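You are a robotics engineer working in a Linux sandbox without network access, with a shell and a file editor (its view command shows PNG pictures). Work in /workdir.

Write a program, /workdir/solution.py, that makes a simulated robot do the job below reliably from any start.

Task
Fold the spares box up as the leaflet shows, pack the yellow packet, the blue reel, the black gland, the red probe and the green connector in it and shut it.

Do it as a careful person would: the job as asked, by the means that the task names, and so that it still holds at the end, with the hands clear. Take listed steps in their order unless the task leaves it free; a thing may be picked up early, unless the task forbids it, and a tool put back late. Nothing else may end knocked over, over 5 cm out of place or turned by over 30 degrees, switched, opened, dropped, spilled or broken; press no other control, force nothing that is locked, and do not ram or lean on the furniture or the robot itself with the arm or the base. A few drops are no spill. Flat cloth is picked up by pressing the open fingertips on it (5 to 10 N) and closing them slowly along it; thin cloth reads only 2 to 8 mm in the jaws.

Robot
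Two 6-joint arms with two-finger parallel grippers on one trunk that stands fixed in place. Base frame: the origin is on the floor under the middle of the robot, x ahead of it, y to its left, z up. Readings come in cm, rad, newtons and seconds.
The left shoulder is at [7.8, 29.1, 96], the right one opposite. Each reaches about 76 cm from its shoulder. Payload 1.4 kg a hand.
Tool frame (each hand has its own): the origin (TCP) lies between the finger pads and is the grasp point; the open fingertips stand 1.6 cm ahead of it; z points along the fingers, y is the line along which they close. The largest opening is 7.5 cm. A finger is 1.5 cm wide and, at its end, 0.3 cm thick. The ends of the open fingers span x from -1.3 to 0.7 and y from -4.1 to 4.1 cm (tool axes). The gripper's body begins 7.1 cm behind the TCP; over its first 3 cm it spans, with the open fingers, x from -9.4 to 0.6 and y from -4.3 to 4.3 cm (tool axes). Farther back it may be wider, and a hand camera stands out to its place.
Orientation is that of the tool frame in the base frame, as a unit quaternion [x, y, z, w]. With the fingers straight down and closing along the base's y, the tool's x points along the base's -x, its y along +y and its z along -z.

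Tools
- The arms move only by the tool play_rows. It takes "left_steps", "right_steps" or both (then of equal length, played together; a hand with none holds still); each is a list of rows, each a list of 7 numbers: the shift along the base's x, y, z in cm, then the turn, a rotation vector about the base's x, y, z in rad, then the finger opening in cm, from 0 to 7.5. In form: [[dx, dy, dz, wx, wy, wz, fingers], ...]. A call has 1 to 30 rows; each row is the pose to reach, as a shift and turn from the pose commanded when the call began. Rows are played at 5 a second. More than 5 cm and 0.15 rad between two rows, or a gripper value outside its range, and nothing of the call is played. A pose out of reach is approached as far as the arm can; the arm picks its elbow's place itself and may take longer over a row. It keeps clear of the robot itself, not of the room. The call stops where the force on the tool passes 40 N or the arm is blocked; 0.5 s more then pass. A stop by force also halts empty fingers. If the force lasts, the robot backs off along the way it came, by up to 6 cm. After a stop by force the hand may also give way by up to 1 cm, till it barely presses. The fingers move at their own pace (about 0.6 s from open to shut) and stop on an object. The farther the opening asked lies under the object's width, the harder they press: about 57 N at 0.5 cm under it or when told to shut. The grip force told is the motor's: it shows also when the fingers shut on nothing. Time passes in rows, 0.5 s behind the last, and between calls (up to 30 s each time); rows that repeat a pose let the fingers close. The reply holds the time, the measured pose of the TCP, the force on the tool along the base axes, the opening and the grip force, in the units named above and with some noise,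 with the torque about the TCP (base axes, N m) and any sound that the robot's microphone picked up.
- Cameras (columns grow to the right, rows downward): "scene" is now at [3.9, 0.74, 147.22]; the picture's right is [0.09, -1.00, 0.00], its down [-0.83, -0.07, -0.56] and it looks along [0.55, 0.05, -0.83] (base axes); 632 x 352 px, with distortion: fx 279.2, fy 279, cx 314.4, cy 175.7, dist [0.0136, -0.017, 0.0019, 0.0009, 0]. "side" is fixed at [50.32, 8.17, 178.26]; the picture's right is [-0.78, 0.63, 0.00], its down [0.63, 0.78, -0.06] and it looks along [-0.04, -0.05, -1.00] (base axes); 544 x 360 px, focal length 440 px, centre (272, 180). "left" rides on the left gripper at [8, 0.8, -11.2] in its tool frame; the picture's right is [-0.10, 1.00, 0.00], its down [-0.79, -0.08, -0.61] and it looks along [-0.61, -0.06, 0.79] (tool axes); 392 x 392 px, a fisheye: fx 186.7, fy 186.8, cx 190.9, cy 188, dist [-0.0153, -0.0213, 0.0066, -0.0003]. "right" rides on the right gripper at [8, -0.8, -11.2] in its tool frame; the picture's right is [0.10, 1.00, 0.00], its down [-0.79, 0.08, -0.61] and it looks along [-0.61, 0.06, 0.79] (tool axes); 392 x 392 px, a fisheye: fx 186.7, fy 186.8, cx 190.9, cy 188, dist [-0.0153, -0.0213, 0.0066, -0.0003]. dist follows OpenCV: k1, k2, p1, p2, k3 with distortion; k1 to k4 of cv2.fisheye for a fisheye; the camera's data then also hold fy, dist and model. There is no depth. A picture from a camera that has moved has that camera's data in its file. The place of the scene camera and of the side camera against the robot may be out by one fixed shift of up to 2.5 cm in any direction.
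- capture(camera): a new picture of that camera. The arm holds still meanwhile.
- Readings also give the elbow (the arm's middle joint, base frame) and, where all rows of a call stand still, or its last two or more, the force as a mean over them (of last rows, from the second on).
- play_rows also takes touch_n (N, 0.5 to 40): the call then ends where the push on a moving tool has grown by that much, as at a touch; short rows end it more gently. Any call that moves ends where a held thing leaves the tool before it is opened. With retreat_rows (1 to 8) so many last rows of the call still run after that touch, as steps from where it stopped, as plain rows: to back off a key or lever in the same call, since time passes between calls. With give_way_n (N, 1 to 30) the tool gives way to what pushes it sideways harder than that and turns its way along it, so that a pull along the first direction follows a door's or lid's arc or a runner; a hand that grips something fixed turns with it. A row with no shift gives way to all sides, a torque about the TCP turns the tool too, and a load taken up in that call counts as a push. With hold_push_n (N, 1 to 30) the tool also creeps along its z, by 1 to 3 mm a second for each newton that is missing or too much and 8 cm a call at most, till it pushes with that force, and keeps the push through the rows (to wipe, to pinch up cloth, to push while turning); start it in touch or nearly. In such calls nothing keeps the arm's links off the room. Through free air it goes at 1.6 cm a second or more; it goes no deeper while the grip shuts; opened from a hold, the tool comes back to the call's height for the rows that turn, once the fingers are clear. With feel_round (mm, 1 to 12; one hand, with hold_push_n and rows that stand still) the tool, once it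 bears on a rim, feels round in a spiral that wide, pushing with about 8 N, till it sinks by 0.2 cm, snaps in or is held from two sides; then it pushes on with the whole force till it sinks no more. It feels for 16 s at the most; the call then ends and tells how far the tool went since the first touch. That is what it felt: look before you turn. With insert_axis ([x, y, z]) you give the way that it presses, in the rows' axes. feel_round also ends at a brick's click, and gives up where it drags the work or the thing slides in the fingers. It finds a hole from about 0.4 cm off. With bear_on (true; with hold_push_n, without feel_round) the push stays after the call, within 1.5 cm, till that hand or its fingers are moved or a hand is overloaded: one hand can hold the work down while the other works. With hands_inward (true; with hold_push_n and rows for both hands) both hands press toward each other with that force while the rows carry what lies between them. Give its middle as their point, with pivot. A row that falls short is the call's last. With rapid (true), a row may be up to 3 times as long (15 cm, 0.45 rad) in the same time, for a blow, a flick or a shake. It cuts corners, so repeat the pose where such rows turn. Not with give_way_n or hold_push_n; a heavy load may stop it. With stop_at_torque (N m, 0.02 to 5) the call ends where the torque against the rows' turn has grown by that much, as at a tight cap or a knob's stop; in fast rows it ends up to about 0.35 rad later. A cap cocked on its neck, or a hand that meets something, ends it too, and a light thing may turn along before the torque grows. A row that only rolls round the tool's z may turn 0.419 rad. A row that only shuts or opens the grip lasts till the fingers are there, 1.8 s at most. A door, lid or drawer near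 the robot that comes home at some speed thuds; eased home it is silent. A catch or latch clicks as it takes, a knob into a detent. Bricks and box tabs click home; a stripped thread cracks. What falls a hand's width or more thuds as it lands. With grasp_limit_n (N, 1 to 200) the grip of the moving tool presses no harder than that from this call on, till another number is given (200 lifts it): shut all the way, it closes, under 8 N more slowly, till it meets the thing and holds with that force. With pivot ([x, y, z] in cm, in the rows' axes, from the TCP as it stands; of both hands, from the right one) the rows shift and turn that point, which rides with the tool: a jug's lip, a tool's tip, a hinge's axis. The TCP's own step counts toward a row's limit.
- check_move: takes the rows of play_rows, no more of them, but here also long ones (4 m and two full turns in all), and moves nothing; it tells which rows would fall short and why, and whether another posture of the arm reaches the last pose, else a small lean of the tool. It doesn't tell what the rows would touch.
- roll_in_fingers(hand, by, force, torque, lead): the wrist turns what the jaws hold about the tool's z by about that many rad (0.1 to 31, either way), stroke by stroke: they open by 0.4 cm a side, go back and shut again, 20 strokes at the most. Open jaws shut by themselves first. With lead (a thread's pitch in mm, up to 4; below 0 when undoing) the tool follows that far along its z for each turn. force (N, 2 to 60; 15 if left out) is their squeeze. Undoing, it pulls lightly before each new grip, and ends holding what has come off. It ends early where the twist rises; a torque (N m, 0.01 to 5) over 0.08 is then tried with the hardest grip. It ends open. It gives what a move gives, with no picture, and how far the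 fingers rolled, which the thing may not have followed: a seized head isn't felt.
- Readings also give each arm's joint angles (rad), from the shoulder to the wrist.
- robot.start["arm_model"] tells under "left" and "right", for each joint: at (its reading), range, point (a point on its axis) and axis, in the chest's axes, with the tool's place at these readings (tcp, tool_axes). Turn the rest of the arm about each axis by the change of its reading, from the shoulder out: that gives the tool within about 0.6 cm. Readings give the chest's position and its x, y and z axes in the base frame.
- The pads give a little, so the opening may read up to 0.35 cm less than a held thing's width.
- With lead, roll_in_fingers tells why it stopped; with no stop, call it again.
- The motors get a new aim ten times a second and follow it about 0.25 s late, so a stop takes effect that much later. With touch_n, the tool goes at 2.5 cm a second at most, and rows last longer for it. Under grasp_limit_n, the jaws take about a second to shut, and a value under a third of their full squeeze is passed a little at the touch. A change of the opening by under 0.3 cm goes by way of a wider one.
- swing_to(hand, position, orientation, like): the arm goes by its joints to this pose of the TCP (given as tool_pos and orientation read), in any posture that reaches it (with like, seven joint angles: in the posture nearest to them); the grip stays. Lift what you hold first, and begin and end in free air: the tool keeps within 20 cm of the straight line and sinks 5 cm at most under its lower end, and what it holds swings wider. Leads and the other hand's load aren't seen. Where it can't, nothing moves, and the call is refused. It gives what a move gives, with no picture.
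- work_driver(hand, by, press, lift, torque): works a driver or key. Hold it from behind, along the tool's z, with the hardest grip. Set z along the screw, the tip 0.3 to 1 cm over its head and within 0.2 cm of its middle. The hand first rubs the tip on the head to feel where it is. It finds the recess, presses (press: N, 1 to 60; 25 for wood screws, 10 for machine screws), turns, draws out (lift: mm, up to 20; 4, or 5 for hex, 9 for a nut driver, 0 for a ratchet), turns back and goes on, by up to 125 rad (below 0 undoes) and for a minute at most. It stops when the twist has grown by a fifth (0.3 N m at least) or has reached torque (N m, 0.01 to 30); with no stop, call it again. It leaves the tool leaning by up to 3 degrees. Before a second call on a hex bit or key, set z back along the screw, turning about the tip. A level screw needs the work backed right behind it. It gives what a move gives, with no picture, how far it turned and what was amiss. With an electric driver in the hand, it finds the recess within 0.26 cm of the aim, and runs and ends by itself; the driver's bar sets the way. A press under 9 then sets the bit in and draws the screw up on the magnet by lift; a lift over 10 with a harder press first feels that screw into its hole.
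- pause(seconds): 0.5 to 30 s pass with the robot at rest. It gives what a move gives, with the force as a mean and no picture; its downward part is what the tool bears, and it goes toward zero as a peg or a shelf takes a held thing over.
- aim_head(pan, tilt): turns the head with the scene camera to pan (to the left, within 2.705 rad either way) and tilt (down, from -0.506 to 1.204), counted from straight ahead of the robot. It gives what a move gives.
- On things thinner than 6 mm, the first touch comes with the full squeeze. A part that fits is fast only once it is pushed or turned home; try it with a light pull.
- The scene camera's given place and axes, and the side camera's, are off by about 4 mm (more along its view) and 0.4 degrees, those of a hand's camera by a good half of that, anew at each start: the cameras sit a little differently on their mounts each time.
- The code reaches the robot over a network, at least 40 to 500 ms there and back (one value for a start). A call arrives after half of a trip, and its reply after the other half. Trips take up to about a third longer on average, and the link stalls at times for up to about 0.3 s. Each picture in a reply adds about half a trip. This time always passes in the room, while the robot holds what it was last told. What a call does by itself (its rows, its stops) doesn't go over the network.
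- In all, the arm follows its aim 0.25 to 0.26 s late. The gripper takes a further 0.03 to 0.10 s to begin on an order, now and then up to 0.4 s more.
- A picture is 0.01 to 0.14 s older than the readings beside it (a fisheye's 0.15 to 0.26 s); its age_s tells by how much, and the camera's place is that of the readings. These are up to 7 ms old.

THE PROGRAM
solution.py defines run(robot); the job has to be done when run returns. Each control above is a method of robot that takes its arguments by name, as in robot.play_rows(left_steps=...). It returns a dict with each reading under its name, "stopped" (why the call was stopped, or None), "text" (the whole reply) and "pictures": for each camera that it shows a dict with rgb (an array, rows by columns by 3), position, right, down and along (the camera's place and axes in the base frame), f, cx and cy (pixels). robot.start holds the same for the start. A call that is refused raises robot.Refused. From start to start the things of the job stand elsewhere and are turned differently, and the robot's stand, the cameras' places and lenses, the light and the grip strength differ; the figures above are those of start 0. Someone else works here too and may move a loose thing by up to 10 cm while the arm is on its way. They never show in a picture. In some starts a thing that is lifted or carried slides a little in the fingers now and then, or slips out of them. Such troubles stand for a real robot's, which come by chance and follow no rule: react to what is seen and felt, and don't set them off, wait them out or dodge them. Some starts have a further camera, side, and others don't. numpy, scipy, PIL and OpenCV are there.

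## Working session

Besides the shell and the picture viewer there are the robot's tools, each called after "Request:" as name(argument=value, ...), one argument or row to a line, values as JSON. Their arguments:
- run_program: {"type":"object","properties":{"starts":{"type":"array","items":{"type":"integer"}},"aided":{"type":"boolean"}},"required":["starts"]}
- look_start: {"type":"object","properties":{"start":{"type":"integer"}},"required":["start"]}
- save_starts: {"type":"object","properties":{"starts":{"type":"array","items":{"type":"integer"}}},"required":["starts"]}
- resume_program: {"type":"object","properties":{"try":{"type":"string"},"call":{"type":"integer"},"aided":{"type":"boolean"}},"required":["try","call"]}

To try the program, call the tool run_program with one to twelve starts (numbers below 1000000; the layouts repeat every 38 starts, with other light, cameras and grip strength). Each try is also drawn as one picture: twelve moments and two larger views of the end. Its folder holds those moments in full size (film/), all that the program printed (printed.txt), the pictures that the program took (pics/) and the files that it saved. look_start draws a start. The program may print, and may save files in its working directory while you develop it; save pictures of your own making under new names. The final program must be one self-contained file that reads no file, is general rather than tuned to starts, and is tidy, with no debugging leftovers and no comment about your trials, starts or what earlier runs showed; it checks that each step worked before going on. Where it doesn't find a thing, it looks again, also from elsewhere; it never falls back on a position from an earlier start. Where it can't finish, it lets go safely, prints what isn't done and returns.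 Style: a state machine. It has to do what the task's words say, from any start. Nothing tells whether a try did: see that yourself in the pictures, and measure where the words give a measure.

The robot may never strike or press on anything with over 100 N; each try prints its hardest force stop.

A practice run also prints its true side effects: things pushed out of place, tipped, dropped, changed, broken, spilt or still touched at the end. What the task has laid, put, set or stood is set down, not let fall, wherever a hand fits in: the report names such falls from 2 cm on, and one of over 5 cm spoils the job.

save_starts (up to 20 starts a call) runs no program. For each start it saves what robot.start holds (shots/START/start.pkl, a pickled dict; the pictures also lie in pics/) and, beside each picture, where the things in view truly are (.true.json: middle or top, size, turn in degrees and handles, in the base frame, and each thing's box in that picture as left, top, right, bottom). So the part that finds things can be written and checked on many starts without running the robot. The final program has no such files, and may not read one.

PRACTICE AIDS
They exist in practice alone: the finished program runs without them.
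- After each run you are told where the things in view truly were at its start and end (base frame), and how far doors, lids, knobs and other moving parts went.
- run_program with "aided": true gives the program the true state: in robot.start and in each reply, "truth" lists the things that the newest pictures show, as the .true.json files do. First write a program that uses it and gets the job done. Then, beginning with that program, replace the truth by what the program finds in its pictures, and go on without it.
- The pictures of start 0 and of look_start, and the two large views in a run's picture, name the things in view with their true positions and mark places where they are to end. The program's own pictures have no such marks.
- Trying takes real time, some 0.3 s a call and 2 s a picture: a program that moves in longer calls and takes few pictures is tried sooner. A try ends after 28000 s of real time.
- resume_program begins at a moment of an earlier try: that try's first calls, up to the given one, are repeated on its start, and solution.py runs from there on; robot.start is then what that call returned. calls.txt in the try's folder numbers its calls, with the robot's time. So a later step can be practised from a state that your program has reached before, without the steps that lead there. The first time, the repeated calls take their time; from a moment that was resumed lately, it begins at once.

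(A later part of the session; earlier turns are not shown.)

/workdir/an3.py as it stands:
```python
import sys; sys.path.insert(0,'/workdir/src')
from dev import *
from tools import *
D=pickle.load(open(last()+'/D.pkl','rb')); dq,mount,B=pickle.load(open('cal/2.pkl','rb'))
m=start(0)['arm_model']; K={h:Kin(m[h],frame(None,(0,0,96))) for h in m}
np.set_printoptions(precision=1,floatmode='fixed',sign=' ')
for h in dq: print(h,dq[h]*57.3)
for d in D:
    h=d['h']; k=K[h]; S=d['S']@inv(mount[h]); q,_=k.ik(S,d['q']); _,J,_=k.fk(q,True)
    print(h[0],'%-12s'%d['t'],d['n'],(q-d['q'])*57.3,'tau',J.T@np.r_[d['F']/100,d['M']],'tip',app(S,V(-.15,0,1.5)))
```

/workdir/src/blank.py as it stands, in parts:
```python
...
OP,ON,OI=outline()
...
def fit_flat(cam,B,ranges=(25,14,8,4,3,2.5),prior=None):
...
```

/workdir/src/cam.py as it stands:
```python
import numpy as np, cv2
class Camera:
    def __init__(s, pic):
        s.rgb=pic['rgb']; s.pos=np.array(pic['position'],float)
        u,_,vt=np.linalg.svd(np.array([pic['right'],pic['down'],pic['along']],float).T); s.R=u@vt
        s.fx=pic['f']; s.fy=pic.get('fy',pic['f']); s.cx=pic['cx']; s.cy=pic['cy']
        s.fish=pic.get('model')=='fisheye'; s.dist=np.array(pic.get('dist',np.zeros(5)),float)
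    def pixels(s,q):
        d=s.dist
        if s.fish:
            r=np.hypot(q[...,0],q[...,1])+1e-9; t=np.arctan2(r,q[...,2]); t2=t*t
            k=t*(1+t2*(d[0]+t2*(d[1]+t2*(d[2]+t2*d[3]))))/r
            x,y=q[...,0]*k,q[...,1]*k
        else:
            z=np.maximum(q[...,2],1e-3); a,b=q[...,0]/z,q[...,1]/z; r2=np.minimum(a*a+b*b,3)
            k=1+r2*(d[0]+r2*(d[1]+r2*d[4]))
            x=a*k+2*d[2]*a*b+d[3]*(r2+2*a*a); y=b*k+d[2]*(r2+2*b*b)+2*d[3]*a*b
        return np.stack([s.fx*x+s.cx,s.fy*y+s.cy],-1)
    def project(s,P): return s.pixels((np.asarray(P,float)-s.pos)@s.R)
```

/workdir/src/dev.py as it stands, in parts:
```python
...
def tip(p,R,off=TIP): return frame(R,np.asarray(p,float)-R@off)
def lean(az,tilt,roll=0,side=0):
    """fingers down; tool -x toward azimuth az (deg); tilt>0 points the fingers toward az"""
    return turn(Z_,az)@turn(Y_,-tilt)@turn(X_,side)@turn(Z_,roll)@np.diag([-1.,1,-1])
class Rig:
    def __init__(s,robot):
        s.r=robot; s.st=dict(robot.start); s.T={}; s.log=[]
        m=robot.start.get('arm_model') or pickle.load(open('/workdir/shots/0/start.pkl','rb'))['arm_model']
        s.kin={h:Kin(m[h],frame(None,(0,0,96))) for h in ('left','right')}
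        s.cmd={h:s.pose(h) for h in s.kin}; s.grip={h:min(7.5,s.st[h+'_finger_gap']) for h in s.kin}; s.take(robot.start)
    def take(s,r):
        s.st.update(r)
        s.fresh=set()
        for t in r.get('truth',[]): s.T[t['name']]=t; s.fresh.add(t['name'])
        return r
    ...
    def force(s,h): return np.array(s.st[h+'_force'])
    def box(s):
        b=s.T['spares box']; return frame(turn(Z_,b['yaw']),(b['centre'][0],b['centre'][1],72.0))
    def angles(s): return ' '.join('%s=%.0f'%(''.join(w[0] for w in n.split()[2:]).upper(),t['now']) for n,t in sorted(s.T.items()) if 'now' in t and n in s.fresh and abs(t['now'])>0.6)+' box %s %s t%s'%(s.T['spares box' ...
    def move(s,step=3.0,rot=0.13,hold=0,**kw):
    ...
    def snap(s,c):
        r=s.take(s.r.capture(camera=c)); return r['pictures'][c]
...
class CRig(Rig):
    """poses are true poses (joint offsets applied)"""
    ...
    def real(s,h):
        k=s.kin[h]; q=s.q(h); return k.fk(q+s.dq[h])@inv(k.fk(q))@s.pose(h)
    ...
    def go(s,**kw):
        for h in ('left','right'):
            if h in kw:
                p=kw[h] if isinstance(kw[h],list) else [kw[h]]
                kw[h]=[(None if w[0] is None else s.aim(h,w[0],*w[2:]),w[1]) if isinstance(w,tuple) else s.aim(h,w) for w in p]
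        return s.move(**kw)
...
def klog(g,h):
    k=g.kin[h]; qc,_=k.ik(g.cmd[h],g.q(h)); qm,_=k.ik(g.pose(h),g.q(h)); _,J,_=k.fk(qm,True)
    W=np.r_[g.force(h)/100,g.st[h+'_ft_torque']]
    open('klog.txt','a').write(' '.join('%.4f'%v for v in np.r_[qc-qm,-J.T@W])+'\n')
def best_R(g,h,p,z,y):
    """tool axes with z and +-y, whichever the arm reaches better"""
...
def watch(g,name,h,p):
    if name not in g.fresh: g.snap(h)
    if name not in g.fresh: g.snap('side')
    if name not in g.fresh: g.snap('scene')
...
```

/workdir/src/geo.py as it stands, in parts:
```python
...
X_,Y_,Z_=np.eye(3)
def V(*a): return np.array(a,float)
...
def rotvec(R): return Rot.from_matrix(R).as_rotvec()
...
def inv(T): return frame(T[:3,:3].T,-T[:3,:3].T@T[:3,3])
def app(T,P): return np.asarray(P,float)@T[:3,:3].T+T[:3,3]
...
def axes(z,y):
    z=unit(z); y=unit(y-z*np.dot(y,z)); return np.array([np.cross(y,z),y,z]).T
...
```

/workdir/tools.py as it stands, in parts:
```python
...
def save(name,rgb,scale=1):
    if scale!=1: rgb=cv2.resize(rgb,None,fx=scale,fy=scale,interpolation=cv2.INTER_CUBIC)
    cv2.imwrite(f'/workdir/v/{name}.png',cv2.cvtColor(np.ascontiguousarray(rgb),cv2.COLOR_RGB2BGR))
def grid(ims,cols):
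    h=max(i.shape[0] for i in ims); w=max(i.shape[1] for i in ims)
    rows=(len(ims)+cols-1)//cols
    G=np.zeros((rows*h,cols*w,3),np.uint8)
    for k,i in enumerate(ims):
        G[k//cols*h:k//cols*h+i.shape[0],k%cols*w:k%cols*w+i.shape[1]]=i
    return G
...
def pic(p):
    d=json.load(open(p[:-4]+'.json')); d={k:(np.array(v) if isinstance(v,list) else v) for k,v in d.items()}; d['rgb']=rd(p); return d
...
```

Request:
run_program(
  starts=[2],
  aided=true,
)

```text
start 2: the program ran to its end; ended at 274 s after 162 calls; force stops 0; side effects: none; picture: runs/018_start2/film.png
truly, at the start (base frame, cm): spares box middle [32.4, -1.7, 72.1], turned 174.0 degrees; yellow packet middle [46.2, 28.9, 73.0], turned -27.0 degrees; spares box inside top [32.4, -1.9, 72.3], turned 174.0 degrees; blue reel middle [53.8, 11.5, 72.9], turned -170.0 degrees; black gland middle [29.8, 33.9, 73.1], turned 108.0 degrees; red probe middle [55.3, -26.8, 73.0], turned -86.0 degrees; green connector middle [48.9, -15.2, 73.0], turned 36.0 degrees; spares box inner wall middle [33.9, 13.7, 72.1], turned to -0.0 degrees (shut 90.0, open 0.0); spares box wall top middle [33.6, 10.8, 72.1], turned to -0.0 degrees (shut 90.0, open 0.0); spares box front wall middle [33.4, 8.0, 72.1], turned to -0.0 degrees (shut 90.0, open 0.0); spares box left front ear middle [45.0, 6.8, 72.1], turned to -0.0 degrees (shut 90.0, open 0.0); surge arrester socket middle [32.0, -58.5, 74.3], turned -83.0 degrees; spares box right front ear middle [21.7, 9.1, 72.1], turned to -0.0 degrees (shut 90.0, open 0.0); spares box lid flap middle [29.7, -29.3, 72.1], turned to 0.0 degrees (shut 90.0, open 0.0); spares box left side middle [44.1, -2.9, 72.1], turned to -0.0 degrees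 (shut 90.0, open 0.0); black plug-in fuse middle [30.0, -66.0, 73.1], turned -86.0 degrees
truly, at the end (base frame, cm): spares box middle [32.4, -1.7, 72.1], turned 174.0 degrees; yellow packet middle [46.2, 28.9, 73.0], turned -27.0 degrees; spares box inside top [32.4, -1.9, 72.3], turned 174.0 degrees; blue reel middle [53.8, 11.5, 72.9], turned -170.0 degrees; black gland middle [29.8, 33.9, 73.1], turned 108.0 degrees; red probe middle [55.3, -26.8, 73.0], turned -86.0 degrees; green connector middle [48.9, -15.2, 73.0], turned 36.0 degrees; spares box left front ear middle [45.0, 6.8, 72.1], turned to -0.0 degrees (shut 90.0, open 0.0); spares box inner wall middle [33.9, 13.7, 72.1], turned to -0.0 degrees (shut 90.0, open 0.0); spares box wall top middle [33.6, 10.8, 72.1], turned to -0.0 degrees (shut 90.0, open 0.0); spares box front wall middle [33.4, 8.0, 72.1], turned to -0.0 degrees (shut 90.0, open 0.0); spares box left side middle [44.1, -2.9, 72.1], turned to -0.0 degrees (shut 90.0, open 0.0); spares box lid flap middle [29.7, -29.3, 72.1], turned to 0.0 degrees (shut 90.0, open 0.0); spares box right front ear middle [21.7, 9.1, 72.1], turned to -0.0 degrees (shut 90.0, open 0.0); spares box left back ear middle [43.1, -12.5, 72.1], turned to 0.0 degrees (shut 90.0, open 0.0); spares box lid middle [30.6, -20.6, 72.1], turned to -0.0 degrees (shut 90.0, open 0.0)
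truly, parts that move: spares box inner wall turns from 90 (shut) to 0 (open) degrees: -0 at the start, -0 to -0 on the way, -0 at the end; spares box wall top turns from 90 (shut) to 0 (open) degrees: -0 at the start, -0 to -0 on the way, -0 at the end; spares box front wall turns from 90 (shut) to 0 (open) degrees: -0 at the start, -0 to -0 on the way, -0 at the end; spares box left front ear turns from 90 (shut) to 0 (open) degrees: -0 at the start, -0 to -0 on the way, -0 at the end; spares box right front ear turns from 90 (shut) to 0 (open) degrees: -0 at the start, -0 to -0 on the way, -0 at the end; spares box lid flap turns from 90 (shut) to 0 (open) degrees: 0 at the start, 0 to 0 on the way, 0 at the end; spares box left side turns from 90 (shut) to 0 (open) degrees: -0 at the start, -0 to -0 on the way, -0 at the end; spares box lid turns from 90 (shut) to 0 (open) degrees: -0 at the start, -0 to -0 on the way, -0 at the end
  ik err left 4.8 [0.43 1.35 0.44 1.54 1.9  1.22]
  ik err left 4.8 [0.43 1.35 0.44 1.54 1.9  1.22]
  ! ['left hand out of reach, approached as far as the arm can: row 4 (row 4: joint 4 at its end (1 is at the shoulder); short by 1.7 cm and 0.017 rad)']
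```

```bash
cd /workdir && python an3.py
```

```text
left [ 0.2  1.3 -1.2  0.7  1.8 -1.9]
right [ 0.4  0.2  0.7 -1.4  1.5 -1.7]
r air          72 [ 0.7 -0.8  1.8 -1.7  1.7 -0.9] tau [-0.2 -0.2  0.1  0.2  0.1 -0.1] tip [ 42.5 -29.7  74.0]
r 3            67 [ 0.8 -0.8  1.9 -1.7  1.9 -0.8] tau [-0.3  0.0  0.4  0.3  0.1 -0.1] tip [ 42.0 -29.7  71.9]
r (0, 0, -12)  67 [ 0.8 -1.0  1.9 -1.8  1.6 -0.8] tau [-0.1 -2.8 -1.0  0.4 -0.2 -0.1] tip [ 42.0 -29.7  71.8]
r (3, 0, -12)  66 [ 0.9 -0.9  1.9 -1.5  1.6 -0.8] tau [-0.0 -2.1  0.1  1.0 -0.2 -0.1] tip [ 42.0 -29.8  71.8]
r (0, 3, -12)  67 [ 0.7 -1.0  1.9 -1.7  1.9 -0.9] tau [-1.0 -3.1 -1.6  0.1  0.2 -0.0] tip [ 42.0 -29.7  71.8]
r (-3, 0, -12) 66 [ 0.9 -1.0  1.8 -2.1  1.5 -0.7] tau [-0.2 -4.3 -2.9 -0.6 -0.3  0.1] tip [ 42.0 -29.7  71.8]
r (0, -3, -12) 66 [ 1.1 -0.9  1.9 -1.6  1.3 -0.8] tau [ 0.5 -2.7 -1.1  0.2 -0.5  0.0] tip [ 42.0 -29.8  71.8]
r air          81 [ 0.6 -0.7  1.9 -1.8  1.3 -1.2] tau [ 0.2  0.4  0.6  0.3  0.0 -0.1] tip [ 42.2 -29.6  77.9]
r air          79 [ 0.6  2.2 -3.3  3.4  1.7 -0.1] tau [ 0.1 -0.0  0.1  0.1 -0.0  0.0] tip [ 42.6 -29.6  74.0]
r 3            69 [ 0.5  1.8 -2.7  3.2  1.6 -0.1] tau [ 0.0 -0.4 -0.3 -0.0 -0.0 -0.0] tip [ 42.3 -29.7  71.9]
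r (0, 0, -12)  65 [ 0.6  1.9 -3.0  3.5  1.5  0.0] tau [-0.0 -3.0 -1.0  0.6 -0.1 -0.0] tip [ 42.3 -29.7  71.8]
r (3, 0, -12)  64 [ 0.5  1.9 -2.9  3.7  1.6 -0.0] tau [-0.1 -2.1  0.5  1.6 -0.1 -0.1] tip [ 42.3 -29.7  71.8]
r (0, 3, -12)  65 [ 0.4  1.9 -2.9  3.5  1.9 -0.1] tau [-1.0 -3.2 -1.3  0.4  0.3 -0.1] tip [ 42.3 -29.7  71.8]
r (-3, 0, -12) 65 [ 0.6  1.9 -3.0  3.1  1.5  0.0] tau [-0.1 -4.2 -2.3  0.0 -0.1  0.0] tip [ 42.3 -29.7  71.8]
r (0, -3, -12) 67 [ 0.9  1.8 -2.8  3.5  1.3  0.1] tau [ 1.0 -3.1 -1.0  0.7 -0.6  0.1] tip [ 42.3 -29.7  71.8]
r air          94 [ 0.8  2.7 -3.7  3.2  1.6 -0.4] tau [ 0.1  0.4  0.4  0.1 -0.0 -0.1] tip [ 42.6 -29.5  77.9]
r air          53 [ 0.5 -0.7  1.6 -1.6  1.5 -1.5] tau [ 0.5 -0.1 -0.1 -0.0 -0.2 -0.0] tip [ 42.5 -29.7  73.9]
r 3            52 [ 0.4 -0.8  1.9 -2.1  1.2 -1.9] tau [-0.2 -1.3 -0.5  0.0  0.2 -0.0] tip [ 41.9 -29.7  72.2]
r (0, 0, -12)  52 [ 0.6 -0.9  1.9 -2.1  1.6 -1.8] tau [-0.1 -3.6 -1.2  0.2  0.3 -0.1] tip [ 41.9 -29.6  72.2]
r (3, 0, -12)  52 [ 0.6 -0.9  1.8 -1.8  1.7 -1.7] tau [-0.3 -3.0 -0.1  0.9  0.5 -0.2] tip [ 41.9 -29.7  72.2]
r (0, 3, -12)  52 [ 0.4 -0.9  1.7 -2.0  1.8 -1.8] tau [-1.3 -3.5 -1.5  0.0  1.0 -0.2] tip [ 41.9 -29.7  72.2]
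r (-3, 0, -12) 52 [ 0.5 -1.0  1.8 -2.5  1.5 -1.7] tau [-0.2 -4.8 -3.4 -1.0  0.5  0.1] tip [ 41.9 -29.7  72.2]
r (0, -3, -12) 52 [ 0.8 -1.1  2.0 -2.2  1.1 -1.9] tau [ 0.6 -3.9 -2.1 -0.3 -0.0  0.0] tip [ 41.9 -29.7  72.2]
r air          61 [ 0.7 -0.3  1.1 -0.8  1.5 -1.2] tau [-0.2  0.2  0.2  0.1  0.1 -0.0] tip [ 42.0 -29.6  77.9]
r air          100 [ 0.9 -0.4  1.2 -1.4  1.4 -0.4] tau [-0.0  0.0 -0.1 -0.0  0.0  0.1] tip [ 42.6 -29.4  74.0]
r 3            90 [ 0.7 -0.8  2.1 -2.2  1.1 -0.6] tau [ 0.3 -0.6 -0.0  0.3 -0.3  0.1] tip [ 42.3 -29.6  71.9]
r (0, 0, -12)  90 [ 0.7 -1.0  2.2 -2.1  0.7 -0.5] tau [-0.0 -3.5 -1.0  0.8 -0.8  0.1] tip [ 42.3 -29.6  72.0]
r (3, 0, -12)  90 [ 0.6 -1.0  2.1 -1.9  0.7 -0.5] tau [-0.1 -2.6  0.3  1.5 -0.8  0.0] tip [ 42.3 -29.6  72.0]
r (0, 3, -12)  92 [ 0.5 -0.8  1.9 -1.8  0.9 -0.5] tau [-1.0 -3.4 -1.3  0.5 -0.4  0.0] tip [ 42.3 -29.6  72.0]
r (-3, 0, -12) 92 [ 0.7 -0.9  1.9 -2.1  0.6 -0.4] tau [ 0.1 -4.0 -2.3 -0.0 -1.0  0.2] tip [ 42.3 -29.6  72.0]
r (0, -3, -12) 91 [ 0.9 -0.9  2.1 -1.9  0.5 -0.5] tau [ 0.9 -3.6 -1.0  0.9 -1.3  0.2] tip [ 42.3 -29.7  72.0]
r air          113 [ 0.8  5.0 -6.8  5.9  1.4 -0.3] tau [ 0.1  0.5  0.5  0.2  0.2 -0.1] tip [ 42.8 -29.5  77.6]
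r air          58 [ 0.2 -0.1  0.7 -0.9  1.2 -1.1] tau [ 0.0  0.6  0.5  0.2 -0.1 -0.0] tip [ 42.5 -29.8  73.9]
r 3            54 [ 0.3 -0.4  1.2 -1.2  1.4 -1.1] tau [ 0.1 -1.2 -0.7  0.0  0.1 -0.0] tip [ 42.5 -29.7  72.0]
r (0, 0, -12)  55 [ 0.3 -0.6  1.4 -0.9  1.7 -1.2] tau [ 0.0 -4.1 -1.9  0.6  0.4 -0.2] tip [ 42.5 -29.7  72.0]
r (3, 0, -12)  55 [ 0.3 -0.6  1.4 -0.8  1.6 -1.3] tau [-0.1 -2.8 -0.1  1.6  0.3 -0.3] tip [ 42.5 -29.7  72.0]
r (0, 3, -12)  54 [ 0.2 -0.6  1.3 -0.9  1.9 -1.3] tau [-1.1 -4.3 -1.9  0.7  1.0 -0.3] tip [ 42.5 -29.7  72.0]
r (-3, 0, -12) 54 [ 0.3 -0.6  1.3 -1.3  1.7 -1.2] tau [-0.2 -4.5 -2.7  0.0  0.6 -0.1] tip [ 42.5 -29.7  72.0]
r (0, -3, -12) 54 [ 0.6 -0.6  1.3 -0.9  1.3 -1.2] tau [ 0.6 -4.6 -2.7  0.2  0.2 -0.1] tip [ 42.6 -29.7  72.0]
r air          68 [ 0.2 -0.3  1.2 -1.4  0.9 -1.5] tau [ 0.3  0.1 -0.3 -0.3 -0.1  0.1] tip [ 42.4 -29.7  77.8]
l air          64 [ 0.2  0.8 -1.2  0.9  1.2 -2.1] tau [ 0.4 -0.0 -0.0  0.0 -0.1 -0.0] tip [ 46.3  13.9  74.3]
l 3            57 [ 0.2  1.0 -1.4  1.0  1.1 -2.1] tau [-0.1 -0.5 -0.4 -0.1  0.0  0.0] tip [ 45.7  14.2  71.9]
l (0, 0, -12)  57 [ 0.3  0.7 -1.6  1.2  0.9 -2.0] tau [-0.4 -3.8 -1.8  0.1 -0.3 -0.0] tip [ 45.7  14.1  71.9]
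l (3, 0, -12)  57 [ 0.5  0.7 -1.4  1.3  0.9 -2.1] tau [ 0.3 -3.8 -1.4  0.4 -0.5 -0.1] tip [ 45.7  14.1  72.0]
l (0, 3, -12)  57 [ 0.5  0.7 -1.5  1.0  0.7 -1.9] tau [ 0.9 -4.5 -2.7 -0.3 -0.9  0.1] tip [ 45.7  14.1  71.9]
l (-3, 0, -12) 58 [ 0.2  0.8 -1.6  0.9  1.0 -1.9] tau [-0.4 -4.8 -3.5 -0.9 -0.4  0.2] tip [ 45.7  14.2  71.9]
l (0, -3, -12) 58 [ 0.1  0.8 -1.5  1.3  1.3 -2.0] tau [-1.3 -3.4 -1.2  0.5  0.2 -0.1] tip [ 45.7  14.1  71.9]
l air          73 [ 0.5  0.6 -0.9  0.7  1.8 -1.6] tau [ 0.2  0.3  0.6  0.4 -0.1 -0.1] tip [ 45.8  14.1  78.1]
l air          68 [ 0.5  0.6 -0.8  0.3  1.8 -1.5] tau [ 0.2  0.1  0.3  0.2 -0.1  0.0] tip [ 46.3  13.8  74.3]
l 3            63 [ 0.6  0.8 -1.3  0.8  1.9 -1.4] tau [-0.1 -0.4 -0.1  0.1  0.0  0.0] tip [ 45.9  13.9  71.9]
l (0, 0, -12)  63 [ 0.6  0.5 -1.1  0.8  1.7 -1.4] tau [-0.0 -3.7 -1.6  0.4 -0.2 -0.0] tip [ 45.9  13.9  71.9]
l (3, 0, -12)  63 [ 0.7  0.6 -1.2  1.0  1.6 -1.5] tau [ 0.3 -3.3 -0.7  1.1 -0.3 -0.1] tip [ 45.9  13.9  71.9]
l (0, 3, -12)  63 [ 0.9  0.6 -1.2  0.8  1.5 -1.4] tau [ 1.0 -4.7 -2.5 -0.0 -0.7  0.1] tip [ 45.9  13.9  71.9]
l (-3, 0, -12) 63 [ 0.5  0.6 -1.4  0.6  1.7 -1.4] tau [-0.6 -4.9 -3.1 -0.5  0.0 -0.0] tip [ 46.0  13.9  71.9]
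l (0, -3, -12) 63 [ 0.4  0.6 -1.1  0.7  2.0 -1.6] tau [-1.0 -3.4 -1.0  0.8  0.2 -0.2] tip [ 45.9  13.9  71.9]
l air          78 [ 0.6  0.1  0.3 -0.6  1.8 -1.5] tau [ 0.2  0.1 -0.0 -0.1 -0.1 -0.0] tip [ 46.0  13.9  78.1]
l air          51 [ 0.2  1.6 -2.6  2.5  1.6 -1.4] tau [-0.2 -0.4 -0.3 -0.1  0.1  0.1] tip [ 46.2  14.0  74.0]
l 3            51 [ 0.2  1.4 -2.4  2.3  1.6 -1.5] tau [-0.2 -0.7 -0.1  0.2  0.1 -0.0] tip [ 45.7  14.1  72.3]
l (0, 0, -12)  51 [ 0.3  1.3 -2.5  2.5  1.9 -1.4] tau [-0.3 -4.6 -2.3  0.0  0.5 -0.0] tip [ 45.7  14.1  72.3]
l (3, 0, -12)  51 [ 0.4  1.3 -2.6  2.8  1.7 -1.4] tau [ 0.3 -3.9 -0.9  1.0  0.2 -0.2] tip [ 45.7  14.1  72.3]
l (0, 3, -12)  51 [ 0.5  1.3 -2.6  2.3  1.6 -1.3] tau [ 0.7 -5.0 -2.7 -0.2  0.1  0.0] tip [ 45.7  14.1  72.2]
l (-3, 0, -12) 51 [ 0.1  1.3 -2.6  2.1  2.1 -1.3] tau [-0.4 -4.7 -2.6 -0.2  0.5 -0.0] tip [ 45.7  14.1  72.3]
l (0, -3, -12) 51 [ 0.1  1.2 -2.3  2.4  2.1 -1.5] tau [-1.2 -4.0 -1.8  0.3  0.8 -0.1] tip [ 45.7  14.1  72.3]
l air          54 [ 0.4  1.6 -2.4  2.2  1.6 -1.4] tau [ 0.2  0.6  0.7  0.3 -0.2 -0.1] tip [ 45.7  14.1  77.8]
l air          79 [ 0.7  0.0  1.0 -2.2  1.4 -1.6] tau [-0.1 -0.1  0.1  0.1  0.0 -0.0] tip [ 46.0  13.5  73.8]
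l 3            73 [ 0.8  0.0  0.5 -1.6  1.9 -1.2] tau [ 0.2 -0.6 -0.2  0.0 -0.2  0.0] tip [ 45.8  13.9  72.0]
l (0, 0, -12)  73 [ 0.8 -0.1  0.3 -1.4  1.3 -1.1] tau [ 0.0 -4.6 -2.4 -0.2 -1.1  0.2] tip [ 45.8  13.9  72.0]
l (3, 0, -12)  73 [ 0.9 -0.1  0.4 -1.3  1.3 -1.2] tau [ 0.4 -2.9 -0.2  0.9 -0.9  0.0] tip [ 45.8  13.9  72.0]
l (0, 3, -12)  73 [ 1.0 -0.2  0.5 -1.6  1.2 -1.1] tau [ 1.0 -4.6 -2.4 -0.2 -1.4  0.2] tip [ 45.9  13.9  71.9]
l (-3, 0, -12) 73 [ 0.7 -0.2  0.5 -2.0  1.3 -1.1] tau [-0.0 -4.7 -2.9 -0.5 -1.0  0.2] tip [ 45.8  13.9  72.0]
l (0, -3, -12) 73 [ 0.5 -0.2  0.5 -1.6  1.4 -1.2] tau [-0.6 -3.9 -1.5  0.2 -0.7  0.0] tip [ 45.9  13.9  72.0]
l air          94 [ 1.0  2.6 -5.4  5.7  2.1 -0.9] tau [ 0.2  0.1 -0.1 -0.1 -0.1  0.0] tip [ 45.8  13.7  78.4]
l air          54 [ 0.3  3.8 -7.2  2.0  1.5 -1.5] tau [ 0.3  0.2  0.3  0.3 -0.2 -0.0] tip [ 46.8  13.6  74.0]
l 3            52 [ 0.3  4.1 -7.8  3.6  1.6 -1.5] tau [-0.5 -0.4  0.5  1.1  0.2 -0.3] tip [ 46.4  13.7  72.1]
l (0, 0, -12)  51 [ 0.3  3.9 -7.9  3.5  1.8 -1.5] tau [ 0.2 -4.8 -1.8  1.0  0.1 -0.2] tip [ 46.5  13.7  72.1]
l (3, 0, -12)  51 [ 0.6  3.9 -7.8  3.7  1.6 -1.6] tau [ 0.5 -4.7 -1.9  0.7 -0.0 -0.2] tip [ 46.5  13.6  72.1]
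l (0, 3, -12)  52 [ 0.6  3.5 -7.1  4.5  1.5 -1.6] tau [ 0.9 -5.0 -2.5  0.1 -0.2 -0.0] tip [ 46.5  13.7  72.1]
l (-3, 0, -12) 52 [ 0.2  3.8 -7.7  3.4  2.0 -1.5] tau [-0.6 -4.5 -1.8  0.8  0.4 -0.2] tip [ 46.5  13.7  72.1]
l (0, -3, -12) 52 [ 0.2  3.9 -7.8  4.2  2.0 -1.6] tau [-1.5 -4.1 -1.2  1.5  0.7 -0.3] tip [ 46.5  13.7  72.1]
l air          58 [ 0.3  3.0 -5.5  1.7  1.6 -1.5] tau [-0.3  0.5  0.4  0.2  0.1 -0.1] tip [ 46.8  13.3  76.0]
```

```bash
cd /workdir && cat > ov.py <<'E'
import sys; sys.path.insert(0,'/workdir/src')
from dev import *
from tools import *
from blank import *
dq,mount,B=pickle.load(open('cal/2.pkl','rb'))
fs=sorted(glob.glob('runs/017_start2/pics/*_right.png'))[1:]
ims=[]; B0=None
for f in fs[:2]:
    cam=Camera(pic(f)); print(cam.pos,rotvec(cam.R)*57.3)
    if B0 is None: B0,n,dg=fit_flat(cam,B); B0,n,dg=fit_flat(cam,B0)
    im=cv2.resize(cam.rgb,None,fx=1.9,fy=1.9,interpolation=cv2.INTER_CUBIC)
    B1,n,dg=fit_flat(cam,B0,(8,5,3,2.5,2.5))
    for u in cam.project(app(B0,OP)): cv2.circle(im,tuple((u*1.9).round().astype(int)),1,(255,0,0),-1)
    for u,ok in zip(cam.project(app(B1,OP)),dg['ok']): cv2.circle(im,tuple((u*1.9).round().astype(int)),1,(0,0,255) if ok else (0,200,200),-1)
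    print(n,(inv(B0)@B1)[:3,3],rotvec((inv(B0)@B1)[:3,:3])*57.3)
    ims.append(im)
save('a',grid(ims,2))
E
python ov.py
```

```text
[ 36.1  -10.17  86.28] [  -4.02 -169.42  -59.24]
96 [-0.    0.01 -0.  ] [-0.02 -0.01  0.02]
[ 35.94 -10.35  85.15] [  -4.29 -169.28  -58.61]
85 [-0.88  0.38 -0.29] [-0.03 -3.39 -0.13]
```

View /workdir/v/a.png

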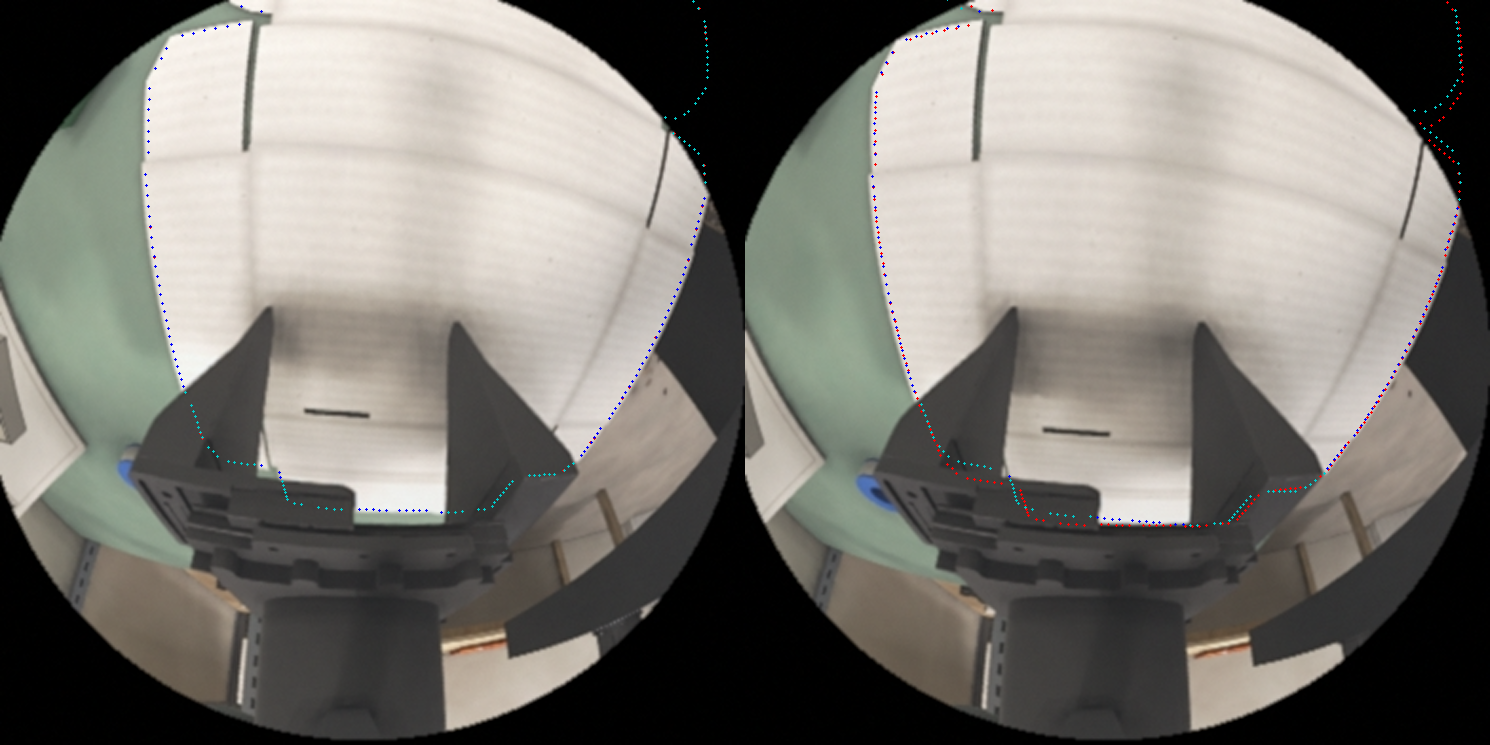

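```bash
cd /workdir
cat > solution.py <<'E'
import sys; sys.path.insert(0,'/workdir/src')
from dev import *
def run(robot):
    g=CRig(robot,2); h='right'
    g.move(left=tip((28,32,95),lean(0,0)))
    B=g.Bc; o=-B[:3,0]; sg=best_R(g,h,app(B,(-9,0,0)),-Z_,o)
    def T(x,z,gap,F,a=0,shut=False):
        t=np.radians(a); R=axes(o*np.sin(t)-Z_*np.cos(t),sg*o); off=V(-.2,-sg*gap/2,1.38)
        return (tip(app(B,(x,0,z)),R,off),0 if shut else gap,-Z_*F,off)
    def rep(t):
        gap=g.st[h+'_finger_gap']; Q=inv(B)@g.real(h)
        print(t,app(Q,V(-.2,-sg*gap/2,1.38))[::2],app(Q,V(-.2,sg*gap/2,1.38))[::2],gap,g.st[h+'_finger_force'],(B[:3,:3].T@g.force(h)).round(0),'M',(B[:3,:3].T@g.st[h+'_ft_torque'])[1].round(2),g.angles())
    g.go(right=[T(0,8,7.5,0),T(0,1,7.5,0)],hold=2); g.snap(h)
    for lim in (4,8,12,16):
        g.go(right=[T(0,1,7.5,0)],hold=2)
        g.go(right=[T(0,.28,7.5,2),T(0,.28,7.5,20)],hold=2,step=.3)
        w=list(T(0,.28,7.5,20)); w[1]=0; g.grip[h]=0
        g.go(right=tuple(w),hold=4,grasp_limit_n=lim); rep('lim%d'%lim); g.grip[h]=7.5
    for lim,F,a0 in ((8,20,-3),(14,30,-3),(8,20,-6),(4,20,-4)):
        B=g.box(); g.grip[h]=7.5
        g.go(right=[T(-7.6,1.5,7.5,0,a0)],hold=2)
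        g.go(right=[T(-7.6,.28,7.5,2,a0),T(-7.6,.28,7.5,F,a0)],hold=2,step=.3); rep('down')
        g.grip[h]=0
        g.go(right=T(-8.1,.28,6.3,F,a0,1),hold=3,grasp_limit_n=lim); rep('grip%d'%lim)
        gap=g.st[h+'_finger_gap']
        for a in (1,5,9):
            g.go(right=T(-14.25+gap,.28,gap,F,a,1)); rep('a%d'%a)
        g.take(robot.pause(seconds=3)); rep('wait')
E
```

```text
(no output)
```

Request:
run_program(
  starts=[2],
  aided=true,
)

```text
start 2: the program ran to its end; ended at 127 s after 43 calls; force stops 4, the hardest at 44 N; side effects: spares box is still touched; spares box left side is still touched; picture: runs/019_start2/film.png
truly, at the start (base frame, cm): spares box middle [32.4, -1.7, 72.1], turned 174.0 degrees; yellow packet middle [46.2, 28.9, 73.0], turned -27.0 degrees; spares box inside top [32.4, -1.9, 72.3], turned 174.0 degrees; blue reel middle [53.8, 11.5, 72.9], turned -170.0 degrees; black gland middle [29.8, 33.9, 73.1], turned 108.0 degrees; red probe middle [55.3, -26.8, 73.0], turned -86.0 degrees; green connector middle [48.9, -15.2, 73.0], turned 36.0 degrees; spares box inner wall middle [33.9, 13.7, 72.1], turned to -0.0 degrees (shut 90.0, open 0.0); spares box wall top middle [33.6, 10.8, 72.1], turned to -0.0 degrees (shut 90.0, open 0.0); spares box front wall middle [33.4, 8.0, 72.1], turned to -0.0 degrees (shut 90.0, open 0.0); spares box left front ear middle [45.0, 6.8, 72.1], turned to -0.0 degrees (shut 90.0, open 0.0); surge arrester socket middle [32.0, -58.5, 74.3], turned -83.0 degrees; spares box right front ear middle [21.7, 9.1, 72.1], turned to -0.0 degrees (shut 90.0, open 0.0); spares box lid flap middle [29.7, -29.3, 72.1], turned to 0.0 degrees (shut 90.0, open 0.0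); spares box left side middle [44.1, -2.9, 72.1], turned to -0.0 degrees (shut 90.0, open 0.0); black plug-in fuse middle [30.0, -66.0, 73.1], turned -86.0 degrees
truly, at the end (base frame, cm): spares box middle [37.7, -1.8, 72.1], turned 169.0 degrees; yellow packet middle [46.2, 28.9, 73.0], turned -27.0 degrees; spares box inside top [37.6, -2.0, 72.3], turned 169.0 degrees; blue reel middle [53.8, 11.5, 72.9], turned -170.0 degrees; black gland middle [29.8, 33.9, 73.1], turned 108.0 degrees; red probe middle [55.3, -26.8, 73.0], turned -86.0 degrees; green connector middle [50.2, -15.9, 73.0], turned 52.0 degrees; spares box left side middle [49.1, -4.0, 72.6], turned to 9.3 degrees (shut 90.0, open 0.0); spares box left front ear middle [51.0, 5.5, 72.6], turned to 0.5 degrees (shut 90.0, open 0.0); spares box left back ear middle [47.3, -13.5, 72.6], turned to 0.8 degrees (shut 90.0, open 0.0); spares box front wall middle [39.5, 7.8, 72.2], turned to 0.1 degrees (shut 90.0, open 0.0); spares box back wall middle [35.8, -11.3, 72.1], turned to 0.1 degrees (shut 90.0, open 0.0); spares box wall top middle [40.1, 10.6, 72.2], turned to -0.0 degrees (shut 90.0, open 0.0); spares box inner wall middle [40.6, 13.4, 72.2], turned to -0.0 degrees (shut 90.0, open 0.0); spares box left lid wing middle [44.4, -22.7, 72.2], turned to 0.2 degrees (shut 90.0, open 0.0); spares box lid middle [34.1, -20.4, 72.2], turned to -0.0 degrees (shut 90.0, open 0.0)
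truly, parts that move: spares box inner wall turns from 90 (shut) to 0 (open) degrees: -0 at the start, -0 to -0 on the way, -0 at the end; spares box wall top turns from 90 (shut) to 0 (open) degrees: -0 at the start, -0 to -0 on the way, -0 at the end; spares box front wall turns from 90 (shut) to 0 (open) degrees: -0 at the start, -0 to 0.5 on the way, 0.1 at the end; spares box left front ear turns from 90 (shut) to 0 (open) degrees: -0 at the start, -0 to 0.6 on the way, 0.5 at the end; spares box right front ear turns from 90 (shut) to 0 (open) degrees: -0 at the start, -0 to -0 on the way, -0 at the end; spares box lid flap turns from 90 (shut) to 0 (open) degrees: 0 at the start, 0 to 0 on the way, 0 at the end; spares box left side turns from 90 (shut) to 0 (open) degrees: -0 at the start, -0.1 to 9.3 on the way, 9.3 at the end; spares box lid turns from 90 (shut) to 0 (open) degrees: -0 at the start, -0.2 to -0 on the way, -0 at the end
 can't take that pose from this posture; short by 0.5 cm and 0.035 rad)"]
down [-8.11  0.15] [-15.57  -0.17] 7.49 0.2 [-3. -1.  4.] M 0.24 LBE=1 LS=1 box [36.8, -1.8, 72.1] 169.0 t0
  ik err right 1.4 [ 0.6   1.5   0.33  1.38  1.5  -0.87]
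  ! ["right hand out of reach, approached as far as the arm can: row 2 (row 2: the arm can't take that pose from this posture; short by 2.4 cm and 0.017 rad)"]
grip8 [-9.01 -0.04] [-14.85  -0.32] 5.87 2.4 [-1.  0. 12.] M 0.09 LBE=1 LS=1 box [37.2, -1.8, 72.1] 169.0 t0
  ik err right 24.0 [ 0.63  2.06  0.03  1.54  1.58 -0.84]
a1 [-9.8  -0.13] [-11.31   0.05] 1.52 0.0 [10.  3. 32.] M -0.38 LBE=1 box [37.9, -1.7, 72.1] 169.0 t0
  stopped: stopped in row 1 (right hand): the force on the tool passed its limit at 40 N (the readings are from after the stop); the commanded pose is now the measured one
a5 [-9.73  0.41] [-9.88  0.43] 0.15 0.0 [-1. -1.  1.] M 0.0 LBE=1 box [38.2, -1.7, 72.1] 169.0 t0
a9 [-10.16  -0.17] [-10.18  -0.17] 0.02 39.4 [ 6.  2. 20.] M 0.04 LBE=1 box [38.2, -1.7, 72.1] 169.0 t0
wait [-10.14  -0.17] [-10.16  -0.17] 0.02 39.9 [ 3.  1. 20.] M -0.02 LBE=1 box [38.2, -1.7, 72.1] 169.0 t0
  ik err right 1.3 [ 0.6   1.41  0.47  1.31  1.53 -0.88]
  ! ["right hand out of reach, approached as far as the arm can: row 3 (row 3: the arm can't take that pose from this posture; short by 1.7 cm and 0.017 rad)"]
  ik err right 1.4 [ 0.6   1.45  0.43  1.31  1.53 -0.88]
  ik err right 1.4 [ 0.6   1.45  0.43  1.31  1.53 -0.88]
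  ! ["right hand out of reach, approached as far as the arm can: row 2 (row 2: the arm can't take that pose from this posture; short by 0.3 cm and 0.035 rad)"]
down [-7.75  0.21] [-15.21   0.09] 7.49 0.1 [-2. -1.  2.] M -0.07 LBE=1 box [37.4, -1.8, 72.1] 169.0 t0
  ik err right 1.3 [ 0.6   1.45  0.43  1.31  1.53 -0.88]
  ! ["right hand out of reach, approached as far as the arm can: row 2 (row 2: the arm can't take that pose from this posture; short by 2.3 cm and 0.035 rad)"]
grip4 [-8.02 -0.  ] [-13.73  -0.21] 5.74 3.1 [-1. -1.  9.] M -0.2 LBE=1 LS=1 box [37.7, -1.8, 72.1] 169.0 t0
a1 [-7.93 -0.41] [-13.63  -0.57] 5.73 3.0 [ 0. -2. 27.] M -0.82 LBE=1 LS=1 box [37.7, -1.8, 72.1] 169.0 t0
a5 [-7.82 -0.41] [-13.51  -0.22] 5.72 2.3 [-1. -2. 29.] M -0.93 LBE=1 LS=6 box [37.7, -1.8, 72.1] 169.0 t0
a9 [-7.73 -0.42] [-13.33   0.12] 5.65 3.1 [-1. -1. 27.] M -0.92 LBE=1 LS=9 box [37.7, -1.8, 72.1] 169.0 t0
wait [-7.74 -0.43] [-13.34   0.12] 5.65 3.6 [-1.  0. 28.] M -0.89 LBE=1 LS=9 box [37.7, -1.8, 72.1] 169.0 t0
```

```bash
cd /workdir && cut -c1-170 runs/019_start2/printed.txt | head -32
```

```text
lim4 [-0.13  0.01] [-7.42  0.03] 7.29 3.6 [-0. -0. 19.] M -0.44  box [32.4, -1.7, 72.1] 174.0 t0
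lim8 [-0.94  0.02] [-6.31  0.03] 5.37 4.4 [ 3.  0. 18.] M -0.07  box [32.7, -1.7, 72.1] 174.0 t0
  stopped: stopped in row 5 (right hand): the force on the tool passed its limit at 40 N (the readings are from after the stop); the commanded pose is now the measured on
lim12 [-2.86  0.43] [-3.58  0.43] 0.72 0.0 [0. 0. 0.] M 0.0  box [33.3, -1.6, 72.1] 174.0 t0
lim16 [-2.94  0.02] [-3.87  0.02] 0.93 3.9 [ 4. -1. 19.] M -0.06  box [33.9, -1.6, 72.1] 174.0 t0
down [-7.91 -0.1 ] [-15.34  -0.19] 7.43 0.1 [ 6.  1. 20.] M 0.61  box [37.1, -1.5, 72.1] 170.0 t0
  stopped: stopped in row 4 (right hand): the force on the tool passed its limit at 40 N (the readings are from after the stop); the commanded pose is now the measured on
grip8 [-8.63  0.42] [-14.97   0.38] 6.34 0.1 [-1. -0. -0.] M -0.02  box [37.0, -1.5, 72.2] 170.0 t0
a1 [-8.83 -0.14] [-13.68  -0.04] 4.85 0.4 [ 1.  2. 20.] M -0.44  box [37.1, -1.5, 72.1] 170.0 t0
a5 [-9.24 -0.15] [-10.59  -0.08] 1.35 0.5 [ 5.  2. 20.] M -0.14 LBE=1 box [37.3, -1.5, 72.1] 170.0 t0
a9 [-9.44 -0.07] [-9.45 -0.07] 0.01 15.7 [ 2. -3. 20.] M -0.07 LBE=1 box [37.5, -1.5, 72.1] 170.0 t0
wait [-9.44 -0.09] [-9.45 -0.08] 0.01 15.1 [ 2. -2. 21.] M -0.1 LBE=1 box [37.5, -1.5, 72.1] 170.0 t0
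  ik err right 0.5 [ 0.61  1.42  0.45  1.31  1.54 -0.86]
  ! ["right hand out of reach, approached as far as the arm can: row 4 (row 4: the arm can't take that pose from this posture; short by 0.6 cm and 0.0 rad)"]
  ik err right 0.6 [ 0.61  1.51  0.31  1.36  1.54 -0.86]
  ik err right 0.6 [ 0.61  1.51  0.31  1.36  1.54 -0.86]
  ! ["right hand out of reach, approached as far as the arm can: row 4 (row 4: the arm can't take that pose from this posture; short by 0.4 cm and 0.0 rad)"]
down [-7.33  0.21] [-14.8   -0.08] 7.5 0.0 [-0. -1.  1.] M 0.11 LBE=1 box [37.7, -1.5, 72.2] 170.0 t0
  ik err right 0.4 [ 0.61  1.48  0.37  1.33  1.54 -0.86]
  ! ["right hand out of reach, approached as far as the arm can: row 4 (row 4: the arm can't take that pose from this posture; short by 1.8 cm and 0.017 rad)"]
grip14 [-7.81 -0.29] [-14.47  -0.54] 6.68 12.4 [ 1. -1. 24.] M -0.39 LBE=1 box [37.6, -1.5, 72.1] 170.0 t0
  stopped: stopped in row 4 (right hand): the force on the tool passed its limit at 44 N (the readings are from after the stop); the commanded pose is now the measured on
a1 [-6.94  0.2 ] [-13.58  -0.2 ] 6.67 0.1 [2. 1. 5.] M 0.19 LBE=1 box [36.6, -1.8, 72.2] 169.0 t0
a5 [-7.13 -0.51] [-13.02  -0.31] 5.9 8.7 [-1.  1. 31.] M -1.0 LBE=1 LS=5 box [36.7, -1.8, 72.1] 169.0 t0
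a9 [-7.26 -0.8 ] [-10.79  -0.52] 3.55 0.1 [ 4.  3. 32.] M -0.55 LBE=1 LS=1 box [36.7, -1.8, 72.1] 169.0 t0
wait [-7.6  -0.65] [-7.6  -0.65] 0.0 15.4 [ 4. -1. 32.] M -0.11 LBE=1 LS=1 box [36.9, -1.8, 72.1] 169.0 t0
  ik err right 1.2 [ 0.6   1.46  0.38  1.38  1.5  -0.87]
  ! ["right hand out of reach, approached as far as the arm can: row 4 (row 4: the arm can't take that pose from this posture; short by 1.5 cm and 0.017 rad)"]
  ik err right 1.7 [ 0.6   1.49  0.37  1.37  1.5  -0.87]
  ik err right 1.7 [ 0.6   1.49  0.37  1.37  1.5  -0.87]
  ! ["right hand out of reach, approached as far as the arm can: row 3 (row 3: the arm can't take that pose from this posture; short by 0.5 cm and 0.035 rad)"]
down [-8.11  0.15] [-15.57  -0.17] 7.49 0.2 [-3. -1.  4.] M 0.24 LBE=1 LS=1 box [36.8, -1.8, 72.1] 169.0 t0
```

```bash
cd /workdir
cat > solution.py <<'E'
import sys; sys.path.insert(0,'/workdir/src')
from dev import *
def run(robot):
    g=CRig(robot,2)
    def fold(h,name,hinge,out,L,tilt=42,F=15,final=107):
        B=g.box(); H=app(B,V(*hinge,0)); o=B[:3,:3]@V(*out,0); sg=best_R(g,h,H+o*2,-Z_,o)
        def T(a,gap,F,z=.28,d=.25,cmd=None):
            t=np.radians(a); R=axes(o*np.sin(t)-Z_*np.cos(t),sg*o); off=V(-.2,-sg*(gap/2+.15),1.38)
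            return (tip(H-o*d+Z_*z,R,off),gap if cmd is None else cmd,-Z_*F,off)
        gap=lambda:g.st[h+'_finger_gap']
        def rep(t):
            Q=g.real(h); p=app(Q,V(-.2,-sg*gap()/2,1.38))-H; p2=app(Q,V(-.2,sg*gap()/2,1.38))-H
            print(name[:6],t,V(p@o,p[2]),V(p2@o,p2[2]),'a%.0f'%np.degrees(np.arcsin(Q[:3,2]@o)),gap(),g.st[h+'_finger_force'],V(g.force(h)@o,g.force(h)[2]).round(0),g.angles())
        def shut(w,lim,hold=3):
            g.grip[h]=0; w=list(w); w[1]=0; g.go(**{h:tuple(w)},hold=hold,grasp_limit_n=lim)
        w=L+1.0
        g.go(**{h:[T(-3.5,w,0,10),T(-3.5,w,0,3),T(-3.5,w,0,.9)]},hold=1); watch(g,'spares box '+name,h,H)
        g.go(**{h:[T(-3.5,w,2),T(-3.5,w,F)]},hold=1,step=.4)
        for k in range(2):
            shut(T(-3.5 if k==0 else 0,w-.9,F),7.5); rep('grip')
            shut(T(-3.5 if k==0 else 0,gap(),F),11,1); rep('more'); w=gap()
            g.go(**{h:[T(a,w,F,cmd=0) for a in np.linspace(0,tilt,4)[1:]]},rot=.1); rep('up')
            g.grip[h]=w+.6
            g.go(**{h:[T(tilt,w+.6,F*.6),T(tilt-17,w+.6,F*.6),T(0,w+.6,F*.6)]},rot=.1); rep('back'); w+=.6
        g.go(**{h:[T(0,x,5) for x in np.linspace(w,.6,6)]},hold=1,grasp_limit_n=30); rep('squeeze')
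        shut(T(0,.3,3),30); rep('shut')
        g.go(**{h:T(final-90,.3,4,cmd=0)},hold=1,rot=.1); rep('over')
        g.go(**{h:T(0,.3,0,cmd=0)},rot=.1); g.grip[h]=2.5
        g.go(**{h:[T(0,.3,0,.5,cmd=2.5)]*3+[T(0,.3,0,9,cmd=2.5)]}); rep('off')
    g.move(left=tip((28,32,95),lean(0,0)))
    fold('right','left side',(-9.15,2),(-1,0),5.1)
    fold('right','left lid wing',(-8.68,20.5),(-1,0),4.27,final=100)
    fold('right','lid flap',(0,25.57),(0,1),4.33,final=125)
    g.snap('scene'); g.take(robot.pause(seconds=30)); print(g.angles())
E
```

```text
(no output)
```

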